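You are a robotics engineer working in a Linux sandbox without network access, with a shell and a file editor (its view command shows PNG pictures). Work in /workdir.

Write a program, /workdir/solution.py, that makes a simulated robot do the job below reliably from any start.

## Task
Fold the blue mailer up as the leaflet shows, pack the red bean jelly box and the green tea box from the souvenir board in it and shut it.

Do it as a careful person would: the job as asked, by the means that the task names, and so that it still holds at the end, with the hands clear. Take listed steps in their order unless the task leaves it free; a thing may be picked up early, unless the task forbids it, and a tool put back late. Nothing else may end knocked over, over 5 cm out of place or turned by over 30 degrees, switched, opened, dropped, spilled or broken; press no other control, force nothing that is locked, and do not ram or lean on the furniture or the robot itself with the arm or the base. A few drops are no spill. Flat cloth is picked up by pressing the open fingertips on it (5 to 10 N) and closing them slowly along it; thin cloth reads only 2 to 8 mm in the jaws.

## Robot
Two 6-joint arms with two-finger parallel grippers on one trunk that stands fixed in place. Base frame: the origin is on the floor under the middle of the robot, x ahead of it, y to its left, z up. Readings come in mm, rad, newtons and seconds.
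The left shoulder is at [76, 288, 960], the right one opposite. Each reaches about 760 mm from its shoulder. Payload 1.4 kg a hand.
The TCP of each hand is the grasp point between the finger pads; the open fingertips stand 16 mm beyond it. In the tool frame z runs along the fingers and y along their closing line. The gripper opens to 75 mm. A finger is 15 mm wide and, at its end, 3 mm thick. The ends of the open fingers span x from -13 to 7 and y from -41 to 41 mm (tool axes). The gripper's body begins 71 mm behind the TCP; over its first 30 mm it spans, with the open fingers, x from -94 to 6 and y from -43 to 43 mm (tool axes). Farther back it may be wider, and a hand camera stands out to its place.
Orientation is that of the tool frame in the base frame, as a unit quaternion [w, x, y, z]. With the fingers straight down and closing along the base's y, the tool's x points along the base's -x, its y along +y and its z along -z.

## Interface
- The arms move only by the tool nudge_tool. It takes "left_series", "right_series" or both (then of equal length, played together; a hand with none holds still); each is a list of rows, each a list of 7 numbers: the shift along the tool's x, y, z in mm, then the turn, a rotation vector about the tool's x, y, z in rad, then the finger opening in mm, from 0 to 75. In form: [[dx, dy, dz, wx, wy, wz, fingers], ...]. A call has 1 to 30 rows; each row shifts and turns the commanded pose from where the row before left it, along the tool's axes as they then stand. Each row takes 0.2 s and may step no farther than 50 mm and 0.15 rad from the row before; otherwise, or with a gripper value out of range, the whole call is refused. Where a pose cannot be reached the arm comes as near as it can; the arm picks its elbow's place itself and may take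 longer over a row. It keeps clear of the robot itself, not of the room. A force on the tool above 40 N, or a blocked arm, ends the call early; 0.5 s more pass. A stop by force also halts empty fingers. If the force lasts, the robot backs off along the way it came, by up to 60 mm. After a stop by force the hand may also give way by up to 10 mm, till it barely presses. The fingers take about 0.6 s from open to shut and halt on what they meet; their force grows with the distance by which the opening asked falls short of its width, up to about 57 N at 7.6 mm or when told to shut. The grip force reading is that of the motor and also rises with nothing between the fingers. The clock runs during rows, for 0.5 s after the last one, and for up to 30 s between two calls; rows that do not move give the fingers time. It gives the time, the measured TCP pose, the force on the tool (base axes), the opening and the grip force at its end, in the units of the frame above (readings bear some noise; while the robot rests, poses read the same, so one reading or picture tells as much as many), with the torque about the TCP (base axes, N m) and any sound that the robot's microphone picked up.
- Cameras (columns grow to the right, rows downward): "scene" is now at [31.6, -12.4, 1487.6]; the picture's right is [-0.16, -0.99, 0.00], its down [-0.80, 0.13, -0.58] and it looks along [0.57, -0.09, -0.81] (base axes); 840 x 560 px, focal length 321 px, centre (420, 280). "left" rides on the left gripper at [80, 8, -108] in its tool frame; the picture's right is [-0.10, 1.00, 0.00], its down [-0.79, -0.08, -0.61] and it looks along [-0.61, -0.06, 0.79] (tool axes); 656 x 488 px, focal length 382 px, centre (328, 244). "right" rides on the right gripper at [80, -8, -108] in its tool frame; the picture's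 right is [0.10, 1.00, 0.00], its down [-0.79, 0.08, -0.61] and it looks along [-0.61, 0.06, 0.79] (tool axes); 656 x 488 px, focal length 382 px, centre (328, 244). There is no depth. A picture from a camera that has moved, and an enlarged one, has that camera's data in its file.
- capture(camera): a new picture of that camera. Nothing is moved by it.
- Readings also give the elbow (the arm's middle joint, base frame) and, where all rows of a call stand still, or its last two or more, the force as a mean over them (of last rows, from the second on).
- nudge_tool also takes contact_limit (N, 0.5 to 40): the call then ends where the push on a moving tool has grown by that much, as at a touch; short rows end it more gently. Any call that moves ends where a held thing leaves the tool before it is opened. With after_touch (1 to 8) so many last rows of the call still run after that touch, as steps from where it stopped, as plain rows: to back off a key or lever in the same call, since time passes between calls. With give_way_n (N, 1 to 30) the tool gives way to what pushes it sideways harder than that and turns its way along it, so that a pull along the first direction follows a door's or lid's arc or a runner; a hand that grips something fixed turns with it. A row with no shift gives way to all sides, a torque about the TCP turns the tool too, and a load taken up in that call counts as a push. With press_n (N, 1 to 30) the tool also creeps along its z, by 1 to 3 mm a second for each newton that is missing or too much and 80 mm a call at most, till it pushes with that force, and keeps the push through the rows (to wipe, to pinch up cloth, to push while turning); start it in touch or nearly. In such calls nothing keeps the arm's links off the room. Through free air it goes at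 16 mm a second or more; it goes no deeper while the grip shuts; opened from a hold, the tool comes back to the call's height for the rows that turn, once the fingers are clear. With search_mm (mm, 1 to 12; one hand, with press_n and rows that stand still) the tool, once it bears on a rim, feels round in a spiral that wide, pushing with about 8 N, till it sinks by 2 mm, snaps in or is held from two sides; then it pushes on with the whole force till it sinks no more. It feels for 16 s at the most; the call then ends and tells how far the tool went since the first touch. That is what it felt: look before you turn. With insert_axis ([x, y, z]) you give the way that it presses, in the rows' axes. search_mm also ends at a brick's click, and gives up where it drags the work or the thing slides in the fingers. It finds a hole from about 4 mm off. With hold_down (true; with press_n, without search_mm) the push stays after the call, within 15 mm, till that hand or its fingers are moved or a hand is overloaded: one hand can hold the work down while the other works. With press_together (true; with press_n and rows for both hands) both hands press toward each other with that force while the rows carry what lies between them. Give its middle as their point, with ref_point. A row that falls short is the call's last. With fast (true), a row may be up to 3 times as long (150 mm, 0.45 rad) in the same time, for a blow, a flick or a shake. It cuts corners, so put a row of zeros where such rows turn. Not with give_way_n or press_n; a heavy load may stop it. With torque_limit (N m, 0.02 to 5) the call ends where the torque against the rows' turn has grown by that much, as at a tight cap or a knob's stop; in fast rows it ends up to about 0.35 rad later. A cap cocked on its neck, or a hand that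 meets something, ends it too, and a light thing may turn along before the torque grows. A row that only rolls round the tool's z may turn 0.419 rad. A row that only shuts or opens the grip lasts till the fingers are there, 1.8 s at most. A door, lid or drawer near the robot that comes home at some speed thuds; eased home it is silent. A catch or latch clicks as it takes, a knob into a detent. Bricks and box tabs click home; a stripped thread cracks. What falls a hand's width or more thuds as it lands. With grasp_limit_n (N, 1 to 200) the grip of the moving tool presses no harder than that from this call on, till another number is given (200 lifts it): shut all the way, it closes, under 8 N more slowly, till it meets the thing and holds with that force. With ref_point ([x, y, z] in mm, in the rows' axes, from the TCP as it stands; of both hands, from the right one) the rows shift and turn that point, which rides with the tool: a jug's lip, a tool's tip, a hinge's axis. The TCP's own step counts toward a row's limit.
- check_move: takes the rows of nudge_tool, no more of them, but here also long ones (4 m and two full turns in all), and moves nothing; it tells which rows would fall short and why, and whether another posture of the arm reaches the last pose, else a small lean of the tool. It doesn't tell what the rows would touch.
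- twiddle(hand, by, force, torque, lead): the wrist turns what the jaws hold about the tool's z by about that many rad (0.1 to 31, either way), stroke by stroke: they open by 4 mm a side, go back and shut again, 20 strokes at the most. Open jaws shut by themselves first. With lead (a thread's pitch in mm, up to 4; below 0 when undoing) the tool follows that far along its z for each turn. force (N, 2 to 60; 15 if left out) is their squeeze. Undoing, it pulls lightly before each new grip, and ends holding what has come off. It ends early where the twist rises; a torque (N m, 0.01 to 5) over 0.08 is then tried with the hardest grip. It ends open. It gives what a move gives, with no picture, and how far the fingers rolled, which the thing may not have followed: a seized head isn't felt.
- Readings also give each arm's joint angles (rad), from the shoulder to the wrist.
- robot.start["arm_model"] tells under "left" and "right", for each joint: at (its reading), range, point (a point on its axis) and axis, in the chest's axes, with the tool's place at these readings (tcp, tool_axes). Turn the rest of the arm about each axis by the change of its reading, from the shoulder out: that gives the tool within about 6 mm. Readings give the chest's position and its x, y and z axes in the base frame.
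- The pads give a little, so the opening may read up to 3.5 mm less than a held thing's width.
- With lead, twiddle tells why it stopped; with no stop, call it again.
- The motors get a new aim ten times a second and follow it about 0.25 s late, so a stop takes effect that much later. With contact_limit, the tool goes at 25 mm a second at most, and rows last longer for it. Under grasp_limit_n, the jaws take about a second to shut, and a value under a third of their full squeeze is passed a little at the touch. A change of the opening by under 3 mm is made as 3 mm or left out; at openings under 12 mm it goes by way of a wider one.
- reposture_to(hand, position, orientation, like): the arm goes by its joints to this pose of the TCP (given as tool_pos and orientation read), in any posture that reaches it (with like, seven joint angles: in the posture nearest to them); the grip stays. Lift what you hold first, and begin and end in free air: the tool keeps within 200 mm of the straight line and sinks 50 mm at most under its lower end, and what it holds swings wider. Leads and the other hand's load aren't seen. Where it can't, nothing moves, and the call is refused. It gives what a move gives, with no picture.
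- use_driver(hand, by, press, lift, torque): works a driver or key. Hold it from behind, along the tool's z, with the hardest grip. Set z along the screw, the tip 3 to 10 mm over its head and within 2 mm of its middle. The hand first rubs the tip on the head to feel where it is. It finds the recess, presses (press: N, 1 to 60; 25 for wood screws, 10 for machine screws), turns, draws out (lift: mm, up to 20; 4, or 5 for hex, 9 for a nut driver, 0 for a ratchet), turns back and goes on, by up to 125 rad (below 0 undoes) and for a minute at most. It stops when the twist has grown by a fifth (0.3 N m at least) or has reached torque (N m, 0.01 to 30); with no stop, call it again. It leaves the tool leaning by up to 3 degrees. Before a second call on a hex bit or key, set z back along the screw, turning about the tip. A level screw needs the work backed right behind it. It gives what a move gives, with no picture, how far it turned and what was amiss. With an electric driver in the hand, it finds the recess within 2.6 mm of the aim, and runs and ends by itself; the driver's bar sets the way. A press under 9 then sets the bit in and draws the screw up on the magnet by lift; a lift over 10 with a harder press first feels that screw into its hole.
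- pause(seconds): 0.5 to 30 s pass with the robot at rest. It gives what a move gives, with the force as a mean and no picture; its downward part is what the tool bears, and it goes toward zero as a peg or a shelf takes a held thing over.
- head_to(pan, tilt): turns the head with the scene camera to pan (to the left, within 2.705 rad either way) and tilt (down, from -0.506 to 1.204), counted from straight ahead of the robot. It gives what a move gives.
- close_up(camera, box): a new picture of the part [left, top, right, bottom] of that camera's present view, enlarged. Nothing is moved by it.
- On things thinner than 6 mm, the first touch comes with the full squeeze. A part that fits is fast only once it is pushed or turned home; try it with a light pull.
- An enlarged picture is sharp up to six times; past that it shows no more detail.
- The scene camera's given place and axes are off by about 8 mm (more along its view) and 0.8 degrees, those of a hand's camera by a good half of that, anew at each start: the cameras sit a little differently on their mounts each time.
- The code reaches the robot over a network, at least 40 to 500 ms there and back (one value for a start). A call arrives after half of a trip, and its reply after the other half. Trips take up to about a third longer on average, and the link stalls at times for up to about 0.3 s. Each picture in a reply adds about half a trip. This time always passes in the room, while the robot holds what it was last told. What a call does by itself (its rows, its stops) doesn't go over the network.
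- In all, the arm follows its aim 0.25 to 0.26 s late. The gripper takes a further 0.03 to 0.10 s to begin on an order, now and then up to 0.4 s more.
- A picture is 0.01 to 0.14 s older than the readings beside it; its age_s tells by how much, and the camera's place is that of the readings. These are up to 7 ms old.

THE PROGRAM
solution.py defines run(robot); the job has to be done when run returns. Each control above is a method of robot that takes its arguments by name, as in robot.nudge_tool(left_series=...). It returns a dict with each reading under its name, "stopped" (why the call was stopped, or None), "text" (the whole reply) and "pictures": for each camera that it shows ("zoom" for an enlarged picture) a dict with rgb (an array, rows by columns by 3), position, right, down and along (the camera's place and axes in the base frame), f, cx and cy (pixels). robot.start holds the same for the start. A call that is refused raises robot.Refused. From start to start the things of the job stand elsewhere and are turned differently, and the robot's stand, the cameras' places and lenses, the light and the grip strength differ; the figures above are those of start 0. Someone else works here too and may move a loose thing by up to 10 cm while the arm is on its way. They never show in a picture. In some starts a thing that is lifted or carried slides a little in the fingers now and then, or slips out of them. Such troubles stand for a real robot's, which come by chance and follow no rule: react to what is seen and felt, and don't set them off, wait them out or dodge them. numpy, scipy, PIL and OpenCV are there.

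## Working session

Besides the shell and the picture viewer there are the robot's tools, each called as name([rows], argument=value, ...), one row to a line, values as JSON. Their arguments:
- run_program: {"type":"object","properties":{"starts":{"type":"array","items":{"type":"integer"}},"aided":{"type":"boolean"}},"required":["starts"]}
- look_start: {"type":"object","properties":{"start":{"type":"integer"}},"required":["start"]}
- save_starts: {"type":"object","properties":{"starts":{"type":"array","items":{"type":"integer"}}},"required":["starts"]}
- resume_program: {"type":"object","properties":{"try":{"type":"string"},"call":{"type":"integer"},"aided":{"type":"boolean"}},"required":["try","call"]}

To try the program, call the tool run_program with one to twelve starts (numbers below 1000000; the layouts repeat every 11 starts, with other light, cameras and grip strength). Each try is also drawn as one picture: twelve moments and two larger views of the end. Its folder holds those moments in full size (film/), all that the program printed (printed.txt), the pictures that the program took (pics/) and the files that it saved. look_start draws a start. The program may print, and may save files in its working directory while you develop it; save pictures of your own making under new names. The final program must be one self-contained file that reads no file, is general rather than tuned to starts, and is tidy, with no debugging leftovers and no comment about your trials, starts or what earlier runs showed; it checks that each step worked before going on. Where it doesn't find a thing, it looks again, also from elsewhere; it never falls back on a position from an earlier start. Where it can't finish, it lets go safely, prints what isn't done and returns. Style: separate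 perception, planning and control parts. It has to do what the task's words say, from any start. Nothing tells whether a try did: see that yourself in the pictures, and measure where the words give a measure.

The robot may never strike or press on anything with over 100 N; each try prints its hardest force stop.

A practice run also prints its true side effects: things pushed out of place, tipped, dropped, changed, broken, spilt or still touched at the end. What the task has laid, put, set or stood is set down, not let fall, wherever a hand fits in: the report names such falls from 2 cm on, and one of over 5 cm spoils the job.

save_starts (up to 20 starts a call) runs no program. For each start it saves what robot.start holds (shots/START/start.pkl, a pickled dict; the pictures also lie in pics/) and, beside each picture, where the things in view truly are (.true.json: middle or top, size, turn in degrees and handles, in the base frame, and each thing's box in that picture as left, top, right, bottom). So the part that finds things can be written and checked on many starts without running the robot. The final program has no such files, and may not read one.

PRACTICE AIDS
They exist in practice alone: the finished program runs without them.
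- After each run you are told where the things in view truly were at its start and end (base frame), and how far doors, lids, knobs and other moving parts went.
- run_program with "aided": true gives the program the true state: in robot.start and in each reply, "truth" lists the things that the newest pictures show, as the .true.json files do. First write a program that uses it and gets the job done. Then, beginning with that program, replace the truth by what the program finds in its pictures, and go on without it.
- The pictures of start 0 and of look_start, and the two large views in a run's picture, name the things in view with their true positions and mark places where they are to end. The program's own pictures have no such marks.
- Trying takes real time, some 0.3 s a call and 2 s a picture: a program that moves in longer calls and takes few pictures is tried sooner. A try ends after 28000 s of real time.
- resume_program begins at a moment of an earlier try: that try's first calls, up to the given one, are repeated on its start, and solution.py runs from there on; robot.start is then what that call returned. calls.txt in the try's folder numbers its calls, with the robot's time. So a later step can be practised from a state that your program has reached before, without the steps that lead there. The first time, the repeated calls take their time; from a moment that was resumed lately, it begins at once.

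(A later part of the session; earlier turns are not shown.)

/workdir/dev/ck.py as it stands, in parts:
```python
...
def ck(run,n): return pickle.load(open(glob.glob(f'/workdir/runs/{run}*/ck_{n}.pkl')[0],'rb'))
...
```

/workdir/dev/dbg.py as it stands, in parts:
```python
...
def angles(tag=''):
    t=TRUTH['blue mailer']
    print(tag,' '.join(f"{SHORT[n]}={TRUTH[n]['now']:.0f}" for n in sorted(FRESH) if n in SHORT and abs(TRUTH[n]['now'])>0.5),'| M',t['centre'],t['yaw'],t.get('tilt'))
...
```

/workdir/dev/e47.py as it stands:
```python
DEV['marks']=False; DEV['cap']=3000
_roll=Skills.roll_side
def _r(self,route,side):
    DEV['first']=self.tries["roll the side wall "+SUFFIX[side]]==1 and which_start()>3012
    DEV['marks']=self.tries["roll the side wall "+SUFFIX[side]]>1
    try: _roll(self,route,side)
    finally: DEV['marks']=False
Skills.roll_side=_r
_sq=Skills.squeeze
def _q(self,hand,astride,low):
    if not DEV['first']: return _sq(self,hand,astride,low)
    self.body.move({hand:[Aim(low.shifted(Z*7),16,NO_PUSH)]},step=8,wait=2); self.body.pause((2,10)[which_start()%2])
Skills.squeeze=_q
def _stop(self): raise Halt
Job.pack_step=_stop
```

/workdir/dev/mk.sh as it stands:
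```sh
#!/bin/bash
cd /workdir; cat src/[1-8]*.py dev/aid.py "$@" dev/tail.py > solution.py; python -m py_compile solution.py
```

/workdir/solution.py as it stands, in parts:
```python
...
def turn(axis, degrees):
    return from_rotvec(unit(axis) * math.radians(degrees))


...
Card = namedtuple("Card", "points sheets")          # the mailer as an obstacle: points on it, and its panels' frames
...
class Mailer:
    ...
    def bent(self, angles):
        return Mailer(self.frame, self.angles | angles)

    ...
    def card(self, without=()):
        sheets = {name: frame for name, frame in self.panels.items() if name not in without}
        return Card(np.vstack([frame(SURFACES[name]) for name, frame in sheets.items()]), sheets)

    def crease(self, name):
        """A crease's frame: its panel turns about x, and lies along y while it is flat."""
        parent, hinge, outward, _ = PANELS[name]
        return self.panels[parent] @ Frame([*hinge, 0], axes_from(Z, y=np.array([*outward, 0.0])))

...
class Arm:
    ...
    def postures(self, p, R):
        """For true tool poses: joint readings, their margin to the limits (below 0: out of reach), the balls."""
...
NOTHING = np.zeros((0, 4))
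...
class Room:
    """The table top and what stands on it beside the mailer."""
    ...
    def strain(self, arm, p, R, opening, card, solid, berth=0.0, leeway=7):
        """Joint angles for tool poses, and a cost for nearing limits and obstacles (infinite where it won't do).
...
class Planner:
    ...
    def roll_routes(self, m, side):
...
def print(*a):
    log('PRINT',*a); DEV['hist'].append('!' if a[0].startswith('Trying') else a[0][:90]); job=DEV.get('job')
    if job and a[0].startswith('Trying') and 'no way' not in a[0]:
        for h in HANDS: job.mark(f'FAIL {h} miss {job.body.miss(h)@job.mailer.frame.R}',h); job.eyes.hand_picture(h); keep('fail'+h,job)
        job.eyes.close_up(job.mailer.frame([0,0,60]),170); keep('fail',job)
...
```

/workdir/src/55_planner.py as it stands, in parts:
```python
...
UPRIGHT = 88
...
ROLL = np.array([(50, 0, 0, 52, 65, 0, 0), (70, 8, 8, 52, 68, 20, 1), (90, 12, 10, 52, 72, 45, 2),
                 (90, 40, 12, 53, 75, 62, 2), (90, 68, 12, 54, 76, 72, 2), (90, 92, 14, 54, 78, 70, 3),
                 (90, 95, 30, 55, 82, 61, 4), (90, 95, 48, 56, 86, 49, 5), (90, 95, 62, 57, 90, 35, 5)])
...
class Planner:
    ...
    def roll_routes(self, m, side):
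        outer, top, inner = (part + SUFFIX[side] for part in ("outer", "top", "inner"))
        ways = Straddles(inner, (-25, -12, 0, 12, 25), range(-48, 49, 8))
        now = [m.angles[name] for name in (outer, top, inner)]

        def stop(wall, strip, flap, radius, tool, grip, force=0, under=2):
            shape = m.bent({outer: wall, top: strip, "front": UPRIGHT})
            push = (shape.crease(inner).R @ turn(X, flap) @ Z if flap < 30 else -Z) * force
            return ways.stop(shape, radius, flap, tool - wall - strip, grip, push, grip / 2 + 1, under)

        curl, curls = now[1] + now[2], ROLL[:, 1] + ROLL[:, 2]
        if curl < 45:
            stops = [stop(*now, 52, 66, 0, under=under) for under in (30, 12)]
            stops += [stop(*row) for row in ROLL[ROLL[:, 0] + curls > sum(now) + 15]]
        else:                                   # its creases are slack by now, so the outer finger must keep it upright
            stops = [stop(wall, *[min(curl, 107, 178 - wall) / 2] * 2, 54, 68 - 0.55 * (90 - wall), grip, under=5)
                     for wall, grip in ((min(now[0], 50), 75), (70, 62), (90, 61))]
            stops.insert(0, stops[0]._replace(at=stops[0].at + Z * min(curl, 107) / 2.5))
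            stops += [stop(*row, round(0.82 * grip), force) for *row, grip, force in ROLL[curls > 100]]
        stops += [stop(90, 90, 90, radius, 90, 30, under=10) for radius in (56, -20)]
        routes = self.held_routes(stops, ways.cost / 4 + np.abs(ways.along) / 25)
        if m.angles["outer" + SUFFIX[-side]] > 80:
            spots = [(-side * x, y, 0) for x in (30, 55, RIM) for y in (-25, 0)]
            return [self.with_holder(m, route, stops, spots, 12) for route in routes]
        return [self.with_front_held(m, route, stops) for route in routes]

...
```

```bash
cd /workdir && cat dev/ck.py dev/off.py | head -60; for d in runs/092_* runs/093_*; do echo == $d; grep -E "^(SAW|STEP roll)|SLIDE|SOUND|PRINT" $d/log.txt | grep -A30 "STEP roll" | head -14 | cut -c1-130; done
```

```text
exec(open('/workdir/dev/data.py').read())
m_=types.ModuleType('<run_path>'); m_.__dict__.update(globals()); sys.modules['<run_path>']=m_
def ck(run,n): return pickle.load(open(glob.glob(f'/workdir/runs/{run}*/ck_{n}.pkl')[0],'rb'))
def cks(run): return sorted(int(f.split('_')[-1][:-4]) for f in glob.glob(f'/workdir/runs/{run}*/ck_*.pkl'))
import glob,time,pickle
for f in sorted(glob.glob('/workdir/src/[1-8]*.py')): exec(compile(open(f).read(),f,'exec'))
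np.set_printoptions(precision=1, suppress=True, linewidth=200)
ARMS={h:Arm(h) for h in HANDS}
def desc(r,m):
    if not np.isfinite(r.cost): return f"{r.hand[0]} inf@{len(r.aims)}"
    def one(a):
        z=-a.pose.R[:,2]@m.frame.R; x=a.pose.R[:,0]@m.frame.R
        return f"{math.degrees(math.acos(min(1,z[2]))):.0f}@{math.degrees(math.atan2(z[1],z[0])):.0f}/{math.degrees(math.atan2(x[1],x[0])):.0f}"
    o=[one(a) for a in r.aims]
    return f"{r.hand[0]} {r.cost:.1f} "+' '.join(x if i==0 or x!=o[i-1] else '.' for i,x in enumerate(o))
import types
def mk(x,y,yaw,z=742,**a): return Mailer(Frame([x,y,z],turn(Z,yaw)),a)
JOB=Job(None,Hands(types.SimpleNamespace(arms=ARMS),Room(742)),mk(400,200,-90))
LAY=[(442,122,-74),(415,178,-67),(422,282,-55),(460,40,-128),(455,-51,-117),(441,222,-67),(471,228,52),(492,359,-77),(451,256,-89),(380,290,-90),(426,267,-61)]
def best(rs):
    r=min(rs,key=lambda r:r.cost,default=Route(math.inf,'x',[])); return f"{r.hand[0]}{r.cost:<3.0f}" if np.isfinite(r.cost) else ' .  '
def scan(label,f,XY,yaws=range(-180,180,15),**a):
    for x,y in XY: print(f'{label:7s}{x},{y:<4d}',''.join(best(f(mk(x,y,yaw,**a))) for yaw in yaws),flush=True)
def head(yaws=range(-180,180,15)): print(' '*15,''.join(f'{y:<4d}' for y in yaws))
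def why(f,hand):
    calls=[]; o=Room.held_route
    def spy(s,arm,stops,cost,solid=NOTHING):
        if arm.hand==hand: calls.append((stops,solid,WAYS[-1]))
        return o(s,arm,stops,cost,solid)
    Room.held_route=spy; f(); Room.held_route=o; arm=ARMS[hand]; far=Card(np.array([[5000.,0,0]]),{}); low=Room(-1000); bare=Room(JOB.room.table)
    for stops,solid,w in calls:
        T=[]
        for s in stops:
            p=s.point-(s.axes@s.at[...,None])[...,0]; q,mg,_=arm.postures(p,s.axes)
            a=np.minimum(low.strain(arm,p,s.axes,s.grip,far,NOTHING)[1],99); b=np.minimum(bare.strain(arm,p,s.axes,s.grip,far,NOTHING)[1],99); c=np.minimum(low.strain(arm,p,s.axes,s.grip,s.card,NOTHING)[1],99)
            T.append([np.where(mg>.06,0,np.argmin(np.minimum(q-arm.LOW,arm.HIGH-q),1)+1),a+100*np.maximum(0,-mg),b-a,c-a])
        T=np.array(T); k=np.argmin(T[:,1:].sum((0,1)))
        print(f'  along {w.along[k]} lean {w.lean[k]} flip {w.flip[k]}:',' '.join(f'{i}:'+(f'J{t[0]:.0f}' if t[0] else ''.join(f'{n}{v:.0f}' for n,v in zip('atc',t[1:]) if v>.9)) for i,t in enumerate(T[:,:,k]) if t.sum()>.9))
WAYS=[]; _si=Straddles.__init__
def _s(s,*a): _si(s,*a); WAYS[:]=[s]
Straddles.__init__=_s
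W=dict(wingL=96,wingR=96,tuck=95); E=dict(fearL=96,fearR=96,bearL=96,bearR=96)

def whyp(stop,hand,n=5):
    arm=ARMS[hand]; far=Card(np.array([[5000.,0,0]]),{}); low=Room(-1000); bare=Room(JOB.room.table); s=stop
    p=s.point-(s.axes@s.at[...,None])[...,0]; q,mg,_=arm.postures(p,s.axes)
    a=low.strain(arm,p,s.axes,s.grip,far,NOTHING,0,99)[1]; b=bare.strain(arm,p,s.axes,s.grip,far,NOTHING,0,99)[1]-a; c=low.strain(arm,p,s.axes,s.grip,s.card,NOTHING,0,99)[1]-a
    tot=np.nan_to_num(a+b+c,nan=1e9)
    for k in np.argsort(tot)[:n]:
        z=-s.axes[k][:,2]; print(f'  tilt {math.degrees(math.acos(min(1,z[2]))):.0f} az {math.degrees(math.atan2(z[1],z[0])):.0f} xz {s.axes[k][2,0]:.2f} arm {a[k]:.1f} table {b[k]:.1f} card {c[k]:.1f}')
== runs/092_start2000
STEP roll the side wall L: left 8.3 8.3 #485 t=975
  SLIDE [380. 250.] -103 via [389. 237.] -107
SAW #501 0.85 back=85 x=381 y=248 yaw=-103 
SAW #526 0.86 back=88 
STEP roll the side wall L: left 5.4 5.4 #526 t=1056
  SOUND 553 click, click
SAW #564 0.88 bearL=90 fearR=89 front=88 innerL=96 outerL=90 topL=83 wingL=-5 wingR=-2 y=254 
SAW #590 0.88 outerR=51 
STEP roll the side wall R: right 23.3 23.3 #590 t=1174
  SLIDE [380. 225.] -89 via [381. 240.] -96
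SAW #605 0.86 x=378 y=229 yaw=-89 
STEP roll the side wall R: right 1.8 1.8 #605 t=1202
  SOUND 632 click, click
SAW #641 0.83 bearR=90 innerR=96 outerR=90 topR=83 wingR=1 y=232 
== runs/092_start3012
STEP roll the side wall L: left 13.8 13.8 #563 t=1074
  SLIDE [365. 300.] -89 via [376. 287.] -105
SAW #581 0.84 back=83 x=361 y=301 yaw=-89 
  SLIDE [395. 275.] -103 via [378. 288.] -96
SAW #597 0.89 front=81 x=395 y=275 yaw=-103 
SAW #618 0.87 back=87 
STEP roll the side wall L: left 7.3 7.3 #618 t=1184
  SOUND 640 click, click
SAW #651 0.87 front=88 innerL=96 lid=1 outerL=90 topL=83 wingR=-15 
SAW #682 0.85 outerR=51 
STEP roll the side wall R: left inf inf #682 t=1301
  SLIDE [380. 225.] -89 via [388. 251.] -96
SAW #695 0.83 fearR=88 x=378 y=229 yaw=-89 
STEP roll the side wall R: right 2.2 2.2 #695 t=1326
== runs/092_start3013
STEP roll the side wall L: left 5.0 5.0 #406 t=930
  SOUND 432 click, click
SAW #444 0.77 bearL=90 front=88 innerL=96 outerL=90 topL=83 
SAW #469 0.83 bearR=84 outerR=51 wingR=-4 x=396 y=172 
STEP roll the side wall R: right 1.5 1.5 #469 t=1069
SAW #502 0.80 bearR=90 innerR=58 topR=59 wingR=-1 y=175 
STEP roll the side wall R: right 7.4 7.4 #502 t=1137
  SOUND 536 click, click
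SAW #546 0.83 innerR=96 outerR=90 topR=83 wingL=-1 
== runs/092_start3014
STEP roll the side wall L: left 5.1 5.1 #393 t=881
SAW #433 0.69 fearL=90 front=88 innerL=96 outerL=90 topL=83 
STEP roll the side wall L: left 10.5 10.5 #433 t=953
  SLIDE [425. 100.] -89 via [424.  98.] -89
SAW #445 0.87 back=88 front=84 innerL=56 outerL=52 topL=57 
STEP roll the side wall L: left 10.5 10.5 #445 t=981
  SLIDE [425. 100.] -89 via [425.  99.] -89
SAW #457 0.89  
STEP roll the side wall L: left 10.5 10.5 #457 t=1009
  SOUND 494 click, click
SAW #507 0.87 front=88 innerL=96 lid=1 outerL=90 topL=83 wingL=-5 x=425 
SAW #538 0.83 outerR=51 
STEP roll the side wall R: right 1.0 1.0 #538 t=1152
SAW #570 0.89 innerR=60 topR=56 
== runs/092_start3015
STEP roll the side wall L: left 5.0 5.0 #441 t=908
SAW #478 0.82 innerL=57 topL=57 tuck=-0 ERR tuck-7
STEP roll the side wall L: left 10.5 10.5 #478 t=982
  SLIDE [410. 100.] -89 via [411. 101.] -90
SAW #494 0.79  ERR tuck-7
STEP roll the side wall L: left 10.5 10.5 #494 t=1014
  SLIDE [410. 100.] -89 via [411. 101.] -89
SAW #511 0.78 tuck=3 wingR=-0 
SAW #536 0.82  
STEP roll the side wall L: left 10.7 10.7 #536 t=1103
  SOUND 574 click, click
SAW #587 0.77 front=88 innerL=96 outerL=90 topL=83 ERR wingL-7
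SAW #617 0.71 outerR=50 x=418 
STEP roll the side wall R: right 1.0 1.0 #617 t=1244
== runs/092_start3016
STEP roll the side wall L: left 4.6 4.6 #449 t=958
SAW #490 0.75 bearL=90 front=88 innerL=96 lid=-0 outerL=90 topL=83 wingL=-8 wingR=-4 ERR wingL-8
STEP roll the side wall L: left 10.6 10.6 #490 t=1028
  SLIDE [395. 125.] -89 via [396. 114.] -91
SAW #506 0.89 front=84 innerL=58 outerL=53 topL=55 wingL=-5 wingR=-1 y=125 yaw=-89 
SAW #532 0.85 lid=3 
STEP roll the side wall L: left 10.6 10.6 #532 t=1117
  SLIDE [395. 125.] -89 via [396. 125.] -89
SAW #548 0.86  
STEP roll the side wall L: left 10.6 10.6 #548 t=1149
  SOUND 582 click, click
SAW #594 0.78 front=88 innerL=96 lid=1 outerL=90 topL=83 ERR wingL-6
SAW #623 0.84 outerR=51 
STEP roll the side wall R: right 1.3 1.3 #623 t=1283
== runs/092_start3017
STEP roll the side wall L: left 4.5 4.5 #404 t=858
SAW #442 0.88 bearL=90 innerL=57 lid=1 topL=56 x=431 ERR bearL+6
STEP roll the side wall L: left 10.5 10.5 #442 t=932
  SLIDE [440. 100.] -89 via [436. 100.] -92
SAW #459 0.89 x=439 yaw=-89 
STEP roll the side wall L: left 10.5 10.5 #459 t=964
  SLIDE [440. 100.] -89 via [439. 100.] -89
SAW #471 0.88  
STEP roll the side wall L: left 10.5 10.5 #471 t=990
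SAW #538 0.87 fearL=86 innerL=51 topL=48 x=442 ERR topL+26 innerL-26
STEP roll the side wall L: left 10.5 10.5 #538 t=1082
SAW #608 0.86 fearL=92 tuck=1 x=448 y=103 ERR topL+28 innerL-28
STEP roll the side wall L: left 10.5 10.5 #608 t=1177
SAW #677 0.87 x=451 ERR topL+28 innerL-27
== runs/092_start3023
STEP roll the side wall L: left 12.2 12.2 #522 t=1156
  SLIDE [365. 300.] -89 via [383. 292.] -96
SAW #537 0.80 back=85 bearL=84 x=367 y=298 yaw=-89 
SAW #562 0.81 back=88 
STEP roll the side wall L: left 5.6 5.6 #562 t=1251
SAW #601 0.72 bearL=90 fearR=90 front=88 innerL=96 lid=-1 outerL=90 topL=83 wingL=-6 ERR wingL-6
STEP roll the side wall L: left 11.9 11.9 #601 t=1328
PRINT Trying to roll the side wall L: the left hand is held up
SAW #638 0.75 bearL=83 front=83 innerL=81 outerL=36 topL=74 wingL=-2 x=380 ERR topL+17 innerL+23
STEP roll the side wall L: left 11.2 11.2 #638 t=1383
  SOUND 680 click, click
SAW #693 0.81 bearL=90 front=88 innerL=96 outerL=90 topL=83 wingL=-5 
SAW #719 0.83 outerR=51 
STEP roll the side wall R: left inf inf #719 t=1525
== runs/093_start3016
STEP roll the side wall L: left 6.1 6.1 #413 t=895
SAW #446 0.88 innerL=56 topL=56 wingL=-1 
STEP roll the side wall L: left inf inf #446 t=957
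PRINT Trying to roll the side wall L: no way was found
SAW #457 0.88  
STEP roll the side wall L: left inf inf #457 t=974
PRINT Trying to roll the side wall L: no way was found
SAW #467 0.88  
STEP roll the side wall L: left inf inf #467 t=990
PRINT Trying to roll the side wall L: no way was found
SAW #477 0.89  
STEP roll the side wall L: left inf inf #477 t=1005
PRINT Trying to roll the side wall L: no way was found
SAW #488 0.89  
== runs/093_start3017
STEP roll the side wall L: left 4.9 4.9 #394 t=844
  SOUND 422 click, click
SAW #434 0.90 bearL=90 front=88 innerL=96 outerL=90 topL=83 wingL=-4 
SAW #465 0.88 outerR=51 
STEP roll the side wall R: right 0.8 0.8 #465 t=987
  SOUND 488 click, click
SAW #498 0.73 bearR=90 innerR=96 outerR=90 topR=83 wingL=1 x=431 
== runs/093_start3018
STEP roll the side wall L: left 5.0 5.0 #392 t=822
SAW #424 0.85 back=84 innerL=53 topL=55 wingL=-1 x=414 
SAW #449 0.85 back=87 
STEP roll the side wall L: left inf inf #449 t=939
PRINT Trying to roll the side wall L: no way was found
SAW #459 0.86  
STEP roll the side wall L: left inf inf #459 t=955
PRINT Trying to roll the side wall L: no way was found
SAW #469 0.85 fearL=87 
STEP roll the side wall L: left inf inf #469 t=970
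PRINT Trying to roll the side wall L: no way was found
SAW #479 0.86  
STEP roll the side wall L: left inf inf #479 t=985
PRINT Trying to roll the side wall L: no way was found
== runs/093_start3019
STEP roll the side wall L: left 5.1 5.1 #441 t=972
  SOUND 468 click, click
SAW #480 0.77 bearL=90 front=88 innerL=96 lid=1 outerL=90 topL=83 wingL=-5 wingR=-3 x=414 
SAW #510 0.85 fearR=89 outerR=51 y=167 
STEP roll the side wall R: right 1.3 1.3 #510 t=1121
SAW #542 0.81 bearR=90 innerR=96 outerR=90 topR=83 
STEP roll the side wall R: left inf inf #542 t=1188
PRINT Trying to roll the side wall R: no way was found
SAW #552 0.71  
STEP roll the side wall R: left inf inf #552 t=1205
PRINT Trying to roll the side wall R: no way was found
SAW #562 0.74  
STEP roll the side wall R: left inf inf #562 t=1220
PRINT Trying to roll the side wall R: no way was found
== runs/093_start3022
STEP roll the side wall L: left 12.5 12.5 #472 t=1073
  SLIDE [425. 200.] -82 via [448. 199.] -92
SAW #485 0.88 bearL=85 x=427 yaw=-82 
STEP roll the side wall L: left 5.6 5.6 #485 t=1105
SAW #517 0.81 bearL=90 fearL=90 front=88 innerL=96 lid=-3 outerL=90 topL=83 tuck=4 wingL=-6 x=422 ERR wingL-7
STEP roll the side wall L: left inf inf #517 t=1168
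PRINT Trying to roll the side wall L: no way was found
SAW #527 0.82 wingR=-4 ERR wingL-8
STEP roll the side wall L: left inf inf #527 t=1185
PRINT Trying to roll the side wall L: no way was found
SAW #537 0.78  ERR wingL-8
STEP roll the side wall L: left inf inf #537 t=1201
PRINT Trying to roll the side wall L: no way was found
SAW #547 0.82  ERR wingL-8
== runs/093_start3024
STEP roll the side wall L: left 5.2 5.2 #390 t=898
SAW #428 0.74 bearL=90 front=88 innerL=96 outerL=90 topL=83 tuck=-3 wingL=-8 wingR=-5 ERR wingL-9
STEP roll the side wall L: left inf inf #428 t=965
PRINT Trying to roll the side wall L: no way was found
SAW #438 0.75  ERR wingL-8
STEP roll the side wall L: left inf inf #438 t=982
PRINT Trying to roll the side wall L: no way was found
SAW #448 0.79  ERR wingL-8
STEP roll the side wall L: left inf inf #448 t=996
PRINT Trying to roll the side wall L: no way was found
SAW #458 0.80  ERR wingL-8
STEP roll the side wall L: left inf inf #458 t=1011
PRINT Trying to roll the side wall L: no way was found
SAW #468 0.80  ERR wingL-8
```

```bash
cd /workdir && cp dev/sol_090.py solution.py && cat > /tmp/w.py <<'E'
exec(open('/workdir/dev/ck.py').read())
def spy_on(job,m,side):
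    calls=[]; o=Room.held_route
    def spy(s,arm,stops,cost,solid=NOTHING):
        if len(solid)==0: calls.append((arm,stops))
        return o(s,arm,stops,cost,solid)
    Room.held_route=spy; rs=job.plan.roll_routes(m,side); Room.held_route=o
    print([(r.hand,round(r.cost,1)) for r in rs])
    far=Card(np.array([[5000.,0,0]]),{}); low=Room(-1000)
    for arm,stops in calls:
        T=[]
        for s in stops:
            p=s.point-(s.axes@s.at[...,None])[...,0]; q,mg,_=arm.postures(p,s.axes)
            a=np.minimum(low.strain(arm,p,s.axes,s.grip,far,NOTHING)[1],99)
            c=np.minimum(low.strain(arm,p,s.axes,s.grip,Card(s.card.points,{}),NOTHING,0,99)[1],99)
            d=np.minimum(low.strain(arm,p,s.axes,s.grip,Card(far.points,s.card.sheets),NOTHING,0,99)[1],99)
            T.append([a,c-a,d-a])
        T=np.array(T); k=np.argmin(T.sum((0,1)))
        print(' ',arm.hand,' '.join(f'{i}:'+''.join(f'{n}{v:.1f}' for n,v in zip('acp',t) if v>.3) for i,t in enumerate(T[:,:,k])))
for run,n,side in (('093_start3016',413,-1),('093_start3016',446,-1),('093_start3019',542,1),('093_start3024',428,-1)):
    job,T,G=ck(run,n); job.room.slack=0
    print(run,n,{k:round(v) for k,v in job.mailer.angles.items() if k[:3] in('out','top','inn')},{k:round(v['now']) for k,v in T.items() if 'wall' in k and 'now' in v})
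    spy_on(job,job.mailer,side)
E
python /tmp/w.py; sed -n 1,200p src/44_tracker.py; grep -n "def find_mailer" -B25 -A25 src/46_eyes.py
```

```text
093_start3016 413 {'outerR': 0, 'topR': 0, 'innerR': 0, 'outerL': 51, 'topL': 0, 'innerL': 0} {'front wall': 81, 'left outer wall': 49, 'left wall top': 1, 'left inner wall': 1, 'back wall': 92, 'right outer wall': 0, 'right wall top': 0, 'right inner wall': 0}
[('left', 6.1), ('right', inf)]
  left 0: 1: 2: 3: 4: 5: 6: 7: 8: 9:c0.7 10: 11:
  right 0:a99.0 1:a99.0 2:a99.0 3:a99.0 4:a99.0 5:a99.0 6:a99.0 7:a99.0 8:a99.0 9:a99.0 10:a99.0 11:a99.0
093_start3016 446 {'outerR': 0, 'topR': 0, 'innerR': 0, 'outerL': 52, 'topL': 56, 'innerL': 56} {'front wall': 83, 'left outer wall': 52, 'left wall top': 58, 'left inner wall': 54, 'back wall': 90, 'right outer wall': 0, 'right wall top': 0, 'right inner wall': 0}
[('left', inf), ('right', inf)]
  left 0: 1: 2: 3: 4:p25.0 5:p25.0 6:c1.4 7:c7.9 8: 9:
  right 0:a99.0 1:a99.0 2:a99.0 3:a99.0 4:a99.0 5:a99.0 6:a99.0 7:a99.0 8:a99.0 9:a99.0
093_start3019 542 {'outerR': 90, 'topR': 83, 'innerR': 96, 'outerL': 90, 'topL': 83, 'innerL': 96} {'front wall': 88, 'right outer wall': 89, 'left outer wall': 90, 'right wall top': 72, 'back wall': 88, 'left wall top': 83, 'right inner wall': 101, 'left inner wall': 96}
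[('left', inf), ('right', inf)]
  left 0: 1: 2: 3: 4:p25.0 5:c0.4p25.0 6:c2.7 7:c11.1 8: 9:
  right 0: 1: 2: 3: 4:p25.0 5:p25.0 6:c0.6 7:c6.4 8: 9:
093_start3024 428 {'outerR': 0, 'topR': 0, 'innerR': 0, 'outerL': 90, 'topL': 83, 'innerL': 96} {'front wall': 88, 'left outer wall': 90, 'left wall top': 70, 'left inner wall': 108, 'back wall': 86, 'right outer wall': 0, 'right wall top': 0, 'right inner wall': 0}
[('left', inf), ('right', inf)]
  left 0: 1: 2: 3: 4:p25.0 5:p25.0 6:c0.5 7:c5.7 8: 9:
  right 0:a99.0 1:a99.0 2:a99.0 3:a99.0 4:a99.0 5:a99.0 6:a99.0 7:a99.0 8:a99.0 9:a99.0
def _cut_map():
    """The flat blank, a pixel to the millimetre, with each panel's number."""
    image = np.full((430, 470), 255, np.uint8)
    for k, panel in enumerate(PANELS.values()):
        cv2.fillPoly(image, [np.round(panel.outline - CUT_CORNER).astype(np.int32)], k)
    return image


CUT_CORNER = np.array([-235, -130])
CUT_MAP = _cut_map()
COVER = {name: np.array(list(product(range(-60, 61, 10), range(*span, 10), [0])))
         for name, span in (("lid", (135, 220)), ("tuck", (240, 280)))}
TUCKED = 57               # from this angle of the lid on, its tuck flap reaches behind the front wall
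ROLLED = 78               # a side wall that is not rolled over the ears springs back to less than this
# At a border that `ends`, the blue ends; at the others only its shade changes. An `inner` one has card behind it.
Borders = namedtuple("Borders", "panel points world uv normals lengths ends inner")


def held(angles):
    """The angles at which rolled side walls hold the creases round them."""
    fixed = {}
    for s in SUFFIX.values():
        if angles["outer" + s] > ROLLED:
            fixed |= {"outer" + s: 90, "top" + s: 83, "inner" + s: 96, "fear" + s: 90, "bear" + s: 90,
                      "front": 88.5, "back": 89}
            if angles["lid"] > 25 and angles["wing" + s] > 60:
                fixed["wing" + s] = 98
    if fixed and angles["lid"] > TUCKED and angles["tuck"] > 80:
        fixed["tuck"] = np.interp(angles["lid"], (TUCKED, 72, 91), (105, 101, 88))
    return fixed


def plausible(frame, angles):
    """The nearest shape that the card can have."""
    angles = angles | {"lid": min(angles["lid"], 91), "tuck": min(angles["tuck"], 80)} | held(angles)
    slope = {"floor": 0}
    for name in NAMES[1:]:
        angles[name] = max(angles[name], -slope[PANELS[name].parent])
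        slope[name] = slope[PANELS[name].parent] + angles[name]
    return Mailer(frame, angles)


def loose(mailer):
    """The creases that no rolled wall holds."""
    return [name for name in NAMES[1:] if name not in held(mailer.angles)]


def reshaped(mailer, change, names=()):
    """The mailer shifted, turned and with these creases bent by so much more."""
    frame = Frame(mailer.frame.p + (*change[:2], 0), turn(Z, change[2]) @ mailer.frame.R)
    return plausible(frame, mailer.angles | {name: mailer.angles[name] + by for name, by in zip(names, change[3:])})


class MailerFit:
    """Fits the mailer's place and creases to its silhouette, its cut edges and the changes of shade in a picture."""

    WIDTH = 5.0             # a millimetre of border counts as much as so many square millimetres of silhouette

    def __init__(self, picture, likely):
        self.picture, self.likely = picture, likely
        self.scale = picture.f / picture.camera.local(likely[0].frame.p)[2]
        red, _, blue = picture.rgb.transpose(2, 0, 1)
        bluish = picture.rgb[blueness(picture.rgb) >= min(0.05, blueness(picture.rgb).max())]
        card = np.clip((blue - red - (np.median(blueness(bluish)) - 0.13) * (blue + red)) / (0.08 * (blue + red) + 6), -1, 1)
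        card = np.maximum(card, -1.5 * picture.rgb.max(2) / np.percentile(bluish[:, 2], 80)) * (picture.hidden == 0)
        self.probe = max(2.0, 1.6 * self.scale)
        clear = ~grown(card < -0.6, round(2 * self.probe))
        self.maps = cv2.GaussianBlur(np.dstack([card, np.log(blue + 15), clear]), (0, 0), 0.45 * self.probe)
        self.coarse = cv2.resize(card, None, fx=0.5, fy=0.5, interpolation=cv2.INTER_AREA)

    def _first_hits(self, eyes, axes, uv):
        """Which panel each pixel shows (-1 for none), and how far away."""
        picture = self.picture
        rays = np.c_[(uv - picture.centre) / picture.f, np.ones(len(uv))]
        rays = (axes.transpose(0, 2, 1) @ picture.camera.R @ rays.T).astype(np.float32)
        depth = -eyes[:, 2:].astype(np.float32) / (rays[:, 2] + 1e-9)
        x, y = ((eyes[:, k:k + 1] - CUT_CORNER[k]).astype(np.float32) + rays[:, k] * depth for k in (0, 1))
        hit = cv2.remap(CUT_MAP, x, y, cv2.INTER_NEAREST, borderMode=cv2.BORDER_REPLICATE) == np.arange(len(NAMES))[:, None]
        depth = np.where(hit, depth, np.inf)
        return np.where(hit.any(0), depth.argmin(0), -1), depth.min(0)

    def borders(self, mailer, edges):
        """The visible edges of the card's faces."""
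        picture = self.picture
        origins, axes = stacked(mailer.panels.values())
        eyes = np.einsum("ki,kij->kj", picture.camera.p - origins, axes)
        panel = edges[:, 0].astype(int)
        sight = eyes[panel] - np.c_[edges[:, 1:3], np.zeros(len(edges))]
        cut = (edges[:, 5] == 0) & ((sight[:, :2] * edges[:, 3:5]).sum(1) > 0.4 * np.linalg.norm(sight, axis=1))
        face = np.sign(np.r_[sight[:, 2], -sight[cut, 2]])
        edges, panel, cut = (np.concatenate([a, a[cut]]) for a in (edges, panel, cut))
        points = np.c_[edges[:, 1:3], face * CARD / 2]
        world = origins[panel] + np.einsum("nij,nj->ni", axes[panel], points)
        uv = picture.project(world)
        along = picture.project(world + axes[panel, :, 1] * edges[:, 3:4] - axes[panel, :, 0] * edges[:, 4:5]) - uv
        lengths = np.linalg.norm(along, axis=1) + 1e-9
        normals = along[:, ::-1] * [-1, 1] * (face / lengths)[:, None]
        probes = np.vstack([uv + normals * self.probe * 1.5 * k for k in (-1, 0, 1)])
        (within, on, beyond), (_, depth, _) = (a.reshape(3, -1) for a in self._first_hits(eyes, axes, probes))
        ends = cut | (beyond < 0)
        rolled = [NAMES.index(name) for name in held(mailer.angles) if "ear" in name]
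        shaded = (len(rolled) == 4) & ((panel == NAMES.index("tuck")) | (panel == NAMES.index("lid")) & (edges[:, 3] != 0))
        good = ((on == panel) | (depth > picture.camera.local(world)[:, 2] - 5)) & (within >= 0)
        good &= (ends | shaded) & picture.shows(uv) & ~np.isin(panel, rolled)
        in_shadow = (panel == NAMES.index("front")) & (face * axes[panel, 2, 2] < -0.12)
        lengths = lengths * np.where(in_shadow, 0.3, 1) / self.scale
        return Borders(*(part[good] for part in (panel, points, world, uv, normals, lengths, ends, beyond >= 0)))

    def evidence(self, borders, offsets):
        """How clearly (up to 1) the picture shows each border so many pixels beyond its place."""
        lines = borders.uv[:, None] + borders.normals[:, None] * offsets[:, None]
        a, b = (sample(self.maps, lines + borders.normals[:, None] * self.probe * k) for k in (-1, 1))
        shade = np.tanh(np.abs(a[..., 1] - b[..., 1]) / 0.12) * a[..., 2] * b[..., 2]
        return np.where(borders.ends[:, None], (a[..., 0] - b[..., 0]) / 2, shade)

    def score(self, mailer):
        """How well a shape fits the picture, less a charge for creases that are not as expected."""
        mask = np.zeros(self.coarse.shape, np.uint8)
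        outlines = [frame(OUTLINES[name] + Z * math.copysign(CARD / 2, frame.local(self.picture.camera.p)[2]))
                    for name, frame in mailer.panels.items()]
        corners = (self.picture.project(np.vstack(outlines)) * 4 - 2).astype(np.int32)
        for polygon in np.split(corners, np.cumsum([len(outline) for outline in outlines])[:-1]):
            cv2.fillPoly(mask, [polygon], 1, shift=3)
        total = cv2.mean(self.coarse, mask)[0] * cv2.countNonZero(mask) * (2 / self.scale) ** 2
        borders = self.borders(mailer, EDGES[::2])
        weights = borders.lengths * borders.inner * np.where(borders.ends, 1, 0.8)
        total += 10 * self.WIDTH * weights @ (self.evidence(borders, np.zeros(1))[:, 0] - 0.3)
        if mailer.angles["lid"] > 45:
            cover = np.vstack([mailer.panels[name](points) for name, points in COVER.items()])
            uv = self.picture.project(cover[cover[:, 2] > mailer.frame.p[2] + 63])
            total += 50 * (sample(self.maps, uv)[:, 0] - 1) @ self.picture.shows(uv)
        surprises = [[abs(mailer.angles[name] - other.angles[name]) for name in NAMES[1:]] for other in self.likely]
        return total - 25 * np.log1p((np.min(surprises, 0) / 4) ** 2).sum()

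    def placed(self, mailer, low):
        """Searches the neighbourhood for the place at which most of the low ends of the blue are found."""
        borders = self.borders(mailer, EDGES)
        world, normals, lengths = (part[borders.ends][::2]
                                   for part in (borders.world, borders.normals * self.probe * 1.5, borders.lengths))
        if not len(world):
            return mailer
        weights = lengths * np.exp((mailer.frame.p[2] - world[:, 2]) / low)
        shifts = np.array(list(product(np.arange(-42, 43, 2), repeat=2)))
        best, change = -np.inf, None
        for yaw in np.arange(-7, 8):
            points = Frame().turned(turn(Z, yaw), mailer.frame.p)(world)
            uv = self.picture.project(points)
            uv = uv + np.tensordot(shifts, [self.picture.project(points + way) - uv for way in (X, Y)], 1)
            scores = (sample(self.maps[..., 0], uv - normals) - sample(self.maps[..., 0], uv + normals)) @ weights
            if scores.max() > best:
                best, change = scores.max(), (*shifts[scores.argmax()], yaw)
        return reshaped(mailer, change)

    def creased(self, mailer):
        """Tries each loose crease at all angles, from the floor outwards."""
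        for name in NAMES[1:]:
            if name.startswith("outer") or name in loose(mailer) and not name.startswith("top"):
                names = (name, PANELS[name].parent)[:1 + name.startswith("inner")]
                step, most = (1.5, 93) if name == "lid" else (3, 125)
                least = 36 if name == "tuck" and all(other.angles[name] > 50 for other in self.likely) else -30
                angles = np.arange(least + mailer.angles[name] % step, most, step)
                shapes = [plausible(mailer.frame, mailer.angles | dict.fromkeys(names, angle)) for angle in angles]
                mailer = max([mailer] + shapes, key=self.score)
        return mailer

    def refined(self, mailer):
        """Draws the shape onto the borders near it; also tells what share of the blue's ends lies where it should."""
        names = [name for name in loose(mailer) if abs(mailer.angles[name]) > 1]
        start, change, share = mailer, np.zeros(len(names) + 3), 0
        for reach in self.probe * np.array([4, 2.5, 1.5, 1.5]):
            borders = self.borders(mailer, EDGES)
            if borders.ends.sum() < 20:
                break
            offsets = np.linspace(-reach, reach, 25)
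            evidence = self.evidence(borders, offsets)
            best = np.argmax(evidence - 0.1 * (offsets / reach) ** 2, 1)
            found = np.clip(evidence.max(1) - 0.2, 0, 0.5) * (np.abs(offsets[best]) < reach)
            weights = np.sqrt(found * borders.lengths * np.where(borders.ends, 1, 0.2))
            targets = borders.uv + borders.normals * offsets[best, None]
            share = np.average((found > 0.1) & (np.abs(offsets[best]) < self.probe), weights=borders.lengths * borders.ends)

            def misfit(change):
                origins, axes = stacked(reshaped(start, change, names).panels.values())
                world = origins[borders.panel] + np.einsum("nij,nj->ni", axes[borders.panel], borders.points)
                r = ((self.picture.project(world) - targets) * borders.normals).sum(1) * 3 / reach
                return np.r_[weights * r / (1 + r ** 2) ** 0.25, change / 3]

            change = gauss_newton(misfit, change, 2)
            mailer = reshaped(start, change, names)
        return mailer, share

    def best(self):
        def score(fit):
            return self.score(fit[0])

        first = max((self.refined(self.creased(self.placed(other, 70))) for other in self.likely), key=score)
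        return max(first, self.refined(self.creased(self.placed(first[0], 70 if held(first[0].angles) else 30))), key=score)


44-
45-    def view_of_blank(self, blank):
46-        """The scene camera's frame in the flat blank's, or None where the blank isn't about there."""
47-        picture = self.close_up(np.vstack(blank.outlines()), 45)
48-        camera, _, share = register_blank(picture, blank.frame.inverse() @ picture.camera,
49-                                          (25, 18, 12, 8, 5, 3, 3), np.array([30.0, 15]))
50-        return camera if share > 0.6 else None
51-
52-    def find_blank(self):
53-        for whole in self.look_round():
54-            frame = spot_mailer(whole, Mailer(Frame([400, 0, USUAL_TABLE])), range(0, 360, 3))
55-            camera = frame and self.view_of_blank(Mailer(frame))
56-            if camera:
57-                self.home = self.head
58-                level = axes_from(Z, x=(self.whole.camera.R @ camera.R.T)[:, 0])
59-                return Mailer(placed(self.whole.camera.p, level, camera.p))
60-        raise Trouble("the flat mailer was not found")
61-
62-    def view_of_mailer(self, likely, frame):
63-        """The mailer as it stands near a frame, and what share of its outline was found."""
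64-        likely = [mailer.moved(frame) for mailer in likely]
65-        picture = self.close_up(np.vstack([mailer.card().points[::9] for mailer in likely]), 50)
66-        mailer, share = MailerFit(picture, likely).best()
67-        return mailer, share if np.linalg.norm(mailer.frame.p - frame.p) < 45 else 0
68-
69:    def find_mailer(self, meant, before):
70-        """The mailer as it stands after a step, which may or may not have done what it was meant to."""
71-        likely = [meant, before][:1 + (meant.angles != before.angles)]
72-        for whole in self.look_round():
73-            views = [self.view_of_mailer(likely, meant.frame)]
74-            for mailer in (meant, before):
75-                frame = views[-1][1] < 0.6 and spot_mailer(whole, mailer, range(-60, 61, 3))
76-                if frame:
77-                    views.append(self.view_of_mailer(likely, frame))
78-            mailer, share = max(views, key=lambda view: view[1])
79-            if share > 0.45:
80-                return mailer
81-        raise Trouble("the mailer was lost from sight")
82-
83-    def view_of_good(self, name, spot, reach, table, mailer):
84-        """The box within reach of a spot, or None."""
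85-        for _, near in patches(self.close_up(spot, reach), name, table):
86-            good = good_in(self.close_up(near, 70), name, table, mailer)
87-            if good:
88-                return good
89-
90-    def find_good(self, name, likely, table, mailer):
91-        """Looks for a box at some likely spots, and then all over the table."""
92-        spots = np.array(list(product((400, 640), (-130, 130, -390, 390, -650, 650), table[:1, 2])))
93-        for whole in self.look_round():
94-            for spot, reach in [(spot, 110) for spot in likely] + [(spot, 170) for spot in spots]:
```

```bash
cd /workdir && python - <<'E'
f='src/55_planner.py'; s=open(f).read()
old=s[s.index("        now = [m.angles[name] for name in (outer, top, inner)]"):s.index("        if curl < 45:")]
new='''        now = [m.angles[name] for name in (outer, top, inner)]
        curl, curls = now[1] + now[2], ROLL[:, 1] + ROLL[:, 2]

        def stop(wall, strip, flap, radius, tool, grip, force=0, under=2):
            shape = m.bent({outer: wall, top: strip, "front": UPRIGHT})
            push = (shape.crease(inner).R @ turn(X, flap) @ Z if flap < 30 else -Z) * force
            card = shape.card(without=[inner] if curl < 45 else [inner, top, outer])
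            return ways.stop(shape, radius, flap, tool - wall - strip, grip, push, grip / 2 + 1, under)._replace(card=card)

'''
open(f,'w').write(s.replace(old,new))
E
python /tmp/w.py | grep -v "a99.0 1:a99"; bash dev/mk.sh dev/e47.py; python -m py_compile solution.py && echo ok; for s in 3017 3023; do grep -A60 "STEP roll the side wall L: left 1[01]" runs/092_start$s/log.txt | grep -E "roll_side|squeeze|_q|FAIL|STOP" | head -16 | cut -c1-150; echo; done
```

```text
093_start3016 413 {'outerR': 0, 'topR': 0, 'innerR': 0, 'outerL': 51, 'topL': 0, 'innerL': 0} {'front wall': 81, 'left outer wall': 49, 'left wall top': 1, 'left inner wall': 1, 'back wall': 92, 'right outer wall': 0, 'right wall top': 0, 'right inner wall': 0}
[('left', 6.1), ('right', inf)]
  left 0: 1: 2: 3: 4: 5: 6: 7: 8: 9:c0.7 10: 11:
093_start3016 446 {'outerR': 0, 'topR': 0, 'innerR': 0, 'outerL': 52, 'topL': 56, 'innerL': 56} {'front wall': 83, 'left outer wall': 52, 'left wall top': 58, 'left inner wall': 54, 'back wall': 90, 'right outer wall': 0, 'right wall top': 0, 'right inner wall': 0}
[('left', 6.1), ('right', inf)]
  left 0: 1: 2: 3: 4: 5: 6: 7:c0.3 8: 9:
093_start3019 542 {'outerR': 90, 'topR': 83, 'innerR': 96, 'outerL': 90, 'topL': 83, 'innerL': 96} {'front wall': 88, 'right outer wall': 89, 'left outer wall': 90, 'right wall top': 72, 'back wall': 88, 'left wall top': 83, 'right inner wall': 101, 'left inner wall': 96}
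[('left', 12.7), ('right', 2.3)]
  left 0: 1: 2: 3: 4: 5: 6: 7:c3.0 8: 9:
  right 0: 1: 2: 3: 4: 5: 6: 7:c0.7 8: 9:
093_start3024 428 {'outerR': 0, 'topR': 0, 'innerR': 0, 'outerL': 90, 'topL': 83, 'innerL': 96} {'front wall': 88, 'left outer wall': 90, 'left wall top': 70, 'left inner wall': 108, 'back wall': 86, 'right outer wall': 0, 'right wall top': 0, 'right inner wall': 0}
[('left', 6.2), ('right', inf)]
  left 0: 1: 2: 3: 4: 5: 6: 7:c1.3 8: 9:
ok
  roll_side #485 [-117   -7   58] g75/0 F5,13 front=87 topL=55
  roll_side #488 [-89  -7  59] g65/0 F4,13 outerL=63
  roll_side #491 [-68  -6  69] g65/0 F3,13 outerL=88
  roll_side #495 [-72  -8  44] g63/6 F6,13 bearL=87 innerL=72 outerL=78 topL=45
  roll_side #499 [-70  -7  38] g57/10 F13,13 bearL=97 innerL=112 outerL=84 topL=8
  roll_side #503 [-73  -7  30] g51/51 F25,13 back=86 innerL=135 outerL=86 topL=-7
  STOP 506 stopped in row 1 (left hand): the held thing left the tool; the commanded pose is now the 
  roll_side #508 [-80 -12  10] g32/0 F6,11 front=88 innerL=116 outerL=89 topL=43
  squeeze #510 [-92 -12   6] g8/56 F6,9 innerL=121 outerL=90 topL=59
  squeeze #512 [-93 -13   4] g9/9 F22,9 innerL=119 topL=61
  squeeze #515 [-80 -11  13] g32/1 F1,10 innerL=112 outerL=89 topL=46 x=424
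  squeeze #517 [-92 -11  10] g8/54 F13,8 innerL=120 outerL=90 topL=59
  squeeze #519 [-92 -11   5] g9/4 F26,9 innerL=119 topL=61
  squeeze #522 [-81 -16   9] g32/0 F4,10 innerL=112 outerL=89 topL=47
  squeeze #524 [-91 -15   5] g8/47 F11,8 innerL=120 outerL=90 topL=59
  squeeze #526 [-93 -15   5] g9/9 F27,8 innerL=119 topL=61

  roll_side #618 [-87  -6  65] g75/1 F16,14 back=88 front=87 innerL=42 outerL=33 topL=82 x=375
  FAIL left miss [-19.4   4.   -3. ] #622 [-86  -2  65] g66/3 F15,16 outerL=35 x=377 y=288 yaw=-93
  FAIL right miss [ 0.6  5.7 -3.4] #624 [ 22 -55  39] g2/56 F16,15 
  roll_side #655 [-132  -20   55] g75/0 F6,16 front=87 topL=57 x=383
  roll_side #657 [-98 -18  60] g65/0 F6,16 outerL=55
  roll_side #660 [-70 -19  67] g65/1 F8,15 back=85 bearL=89 outerL=88
  roll_side #664 [-70 -21  47] g65/1 F2,16 innerL=60 outerL=84
  roll_side #666 [-70 -20  33] g56/0 F4,16 innerL=65 outerL=89 topL=63
  roll_side #669 [-76 -21  21] g45/1 F4,16 innerL=74 outerL=87 topL=72
  roll_side #671 [-81 -21  16] g32/2 F5,15 innerL=80 outerL=90 topL=78
  squeeze #673 [-93 -19  10] g9/29 F7,16 innerL=109 topL=71
  squeeze #675 [-93 -21   7] g9/29 F22,15 
  squeeze #678 [-83 -26  11] g32/0 F6,15 
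  squeeze #680 [-95 -24   5] g8/56 F11,15 innerL=101 topL=79
  roll_side #683 [-94 -18  89] g30/0 F3,15 back=88
  roll_side #745 [183   6  94] g0/40 F8,14
```

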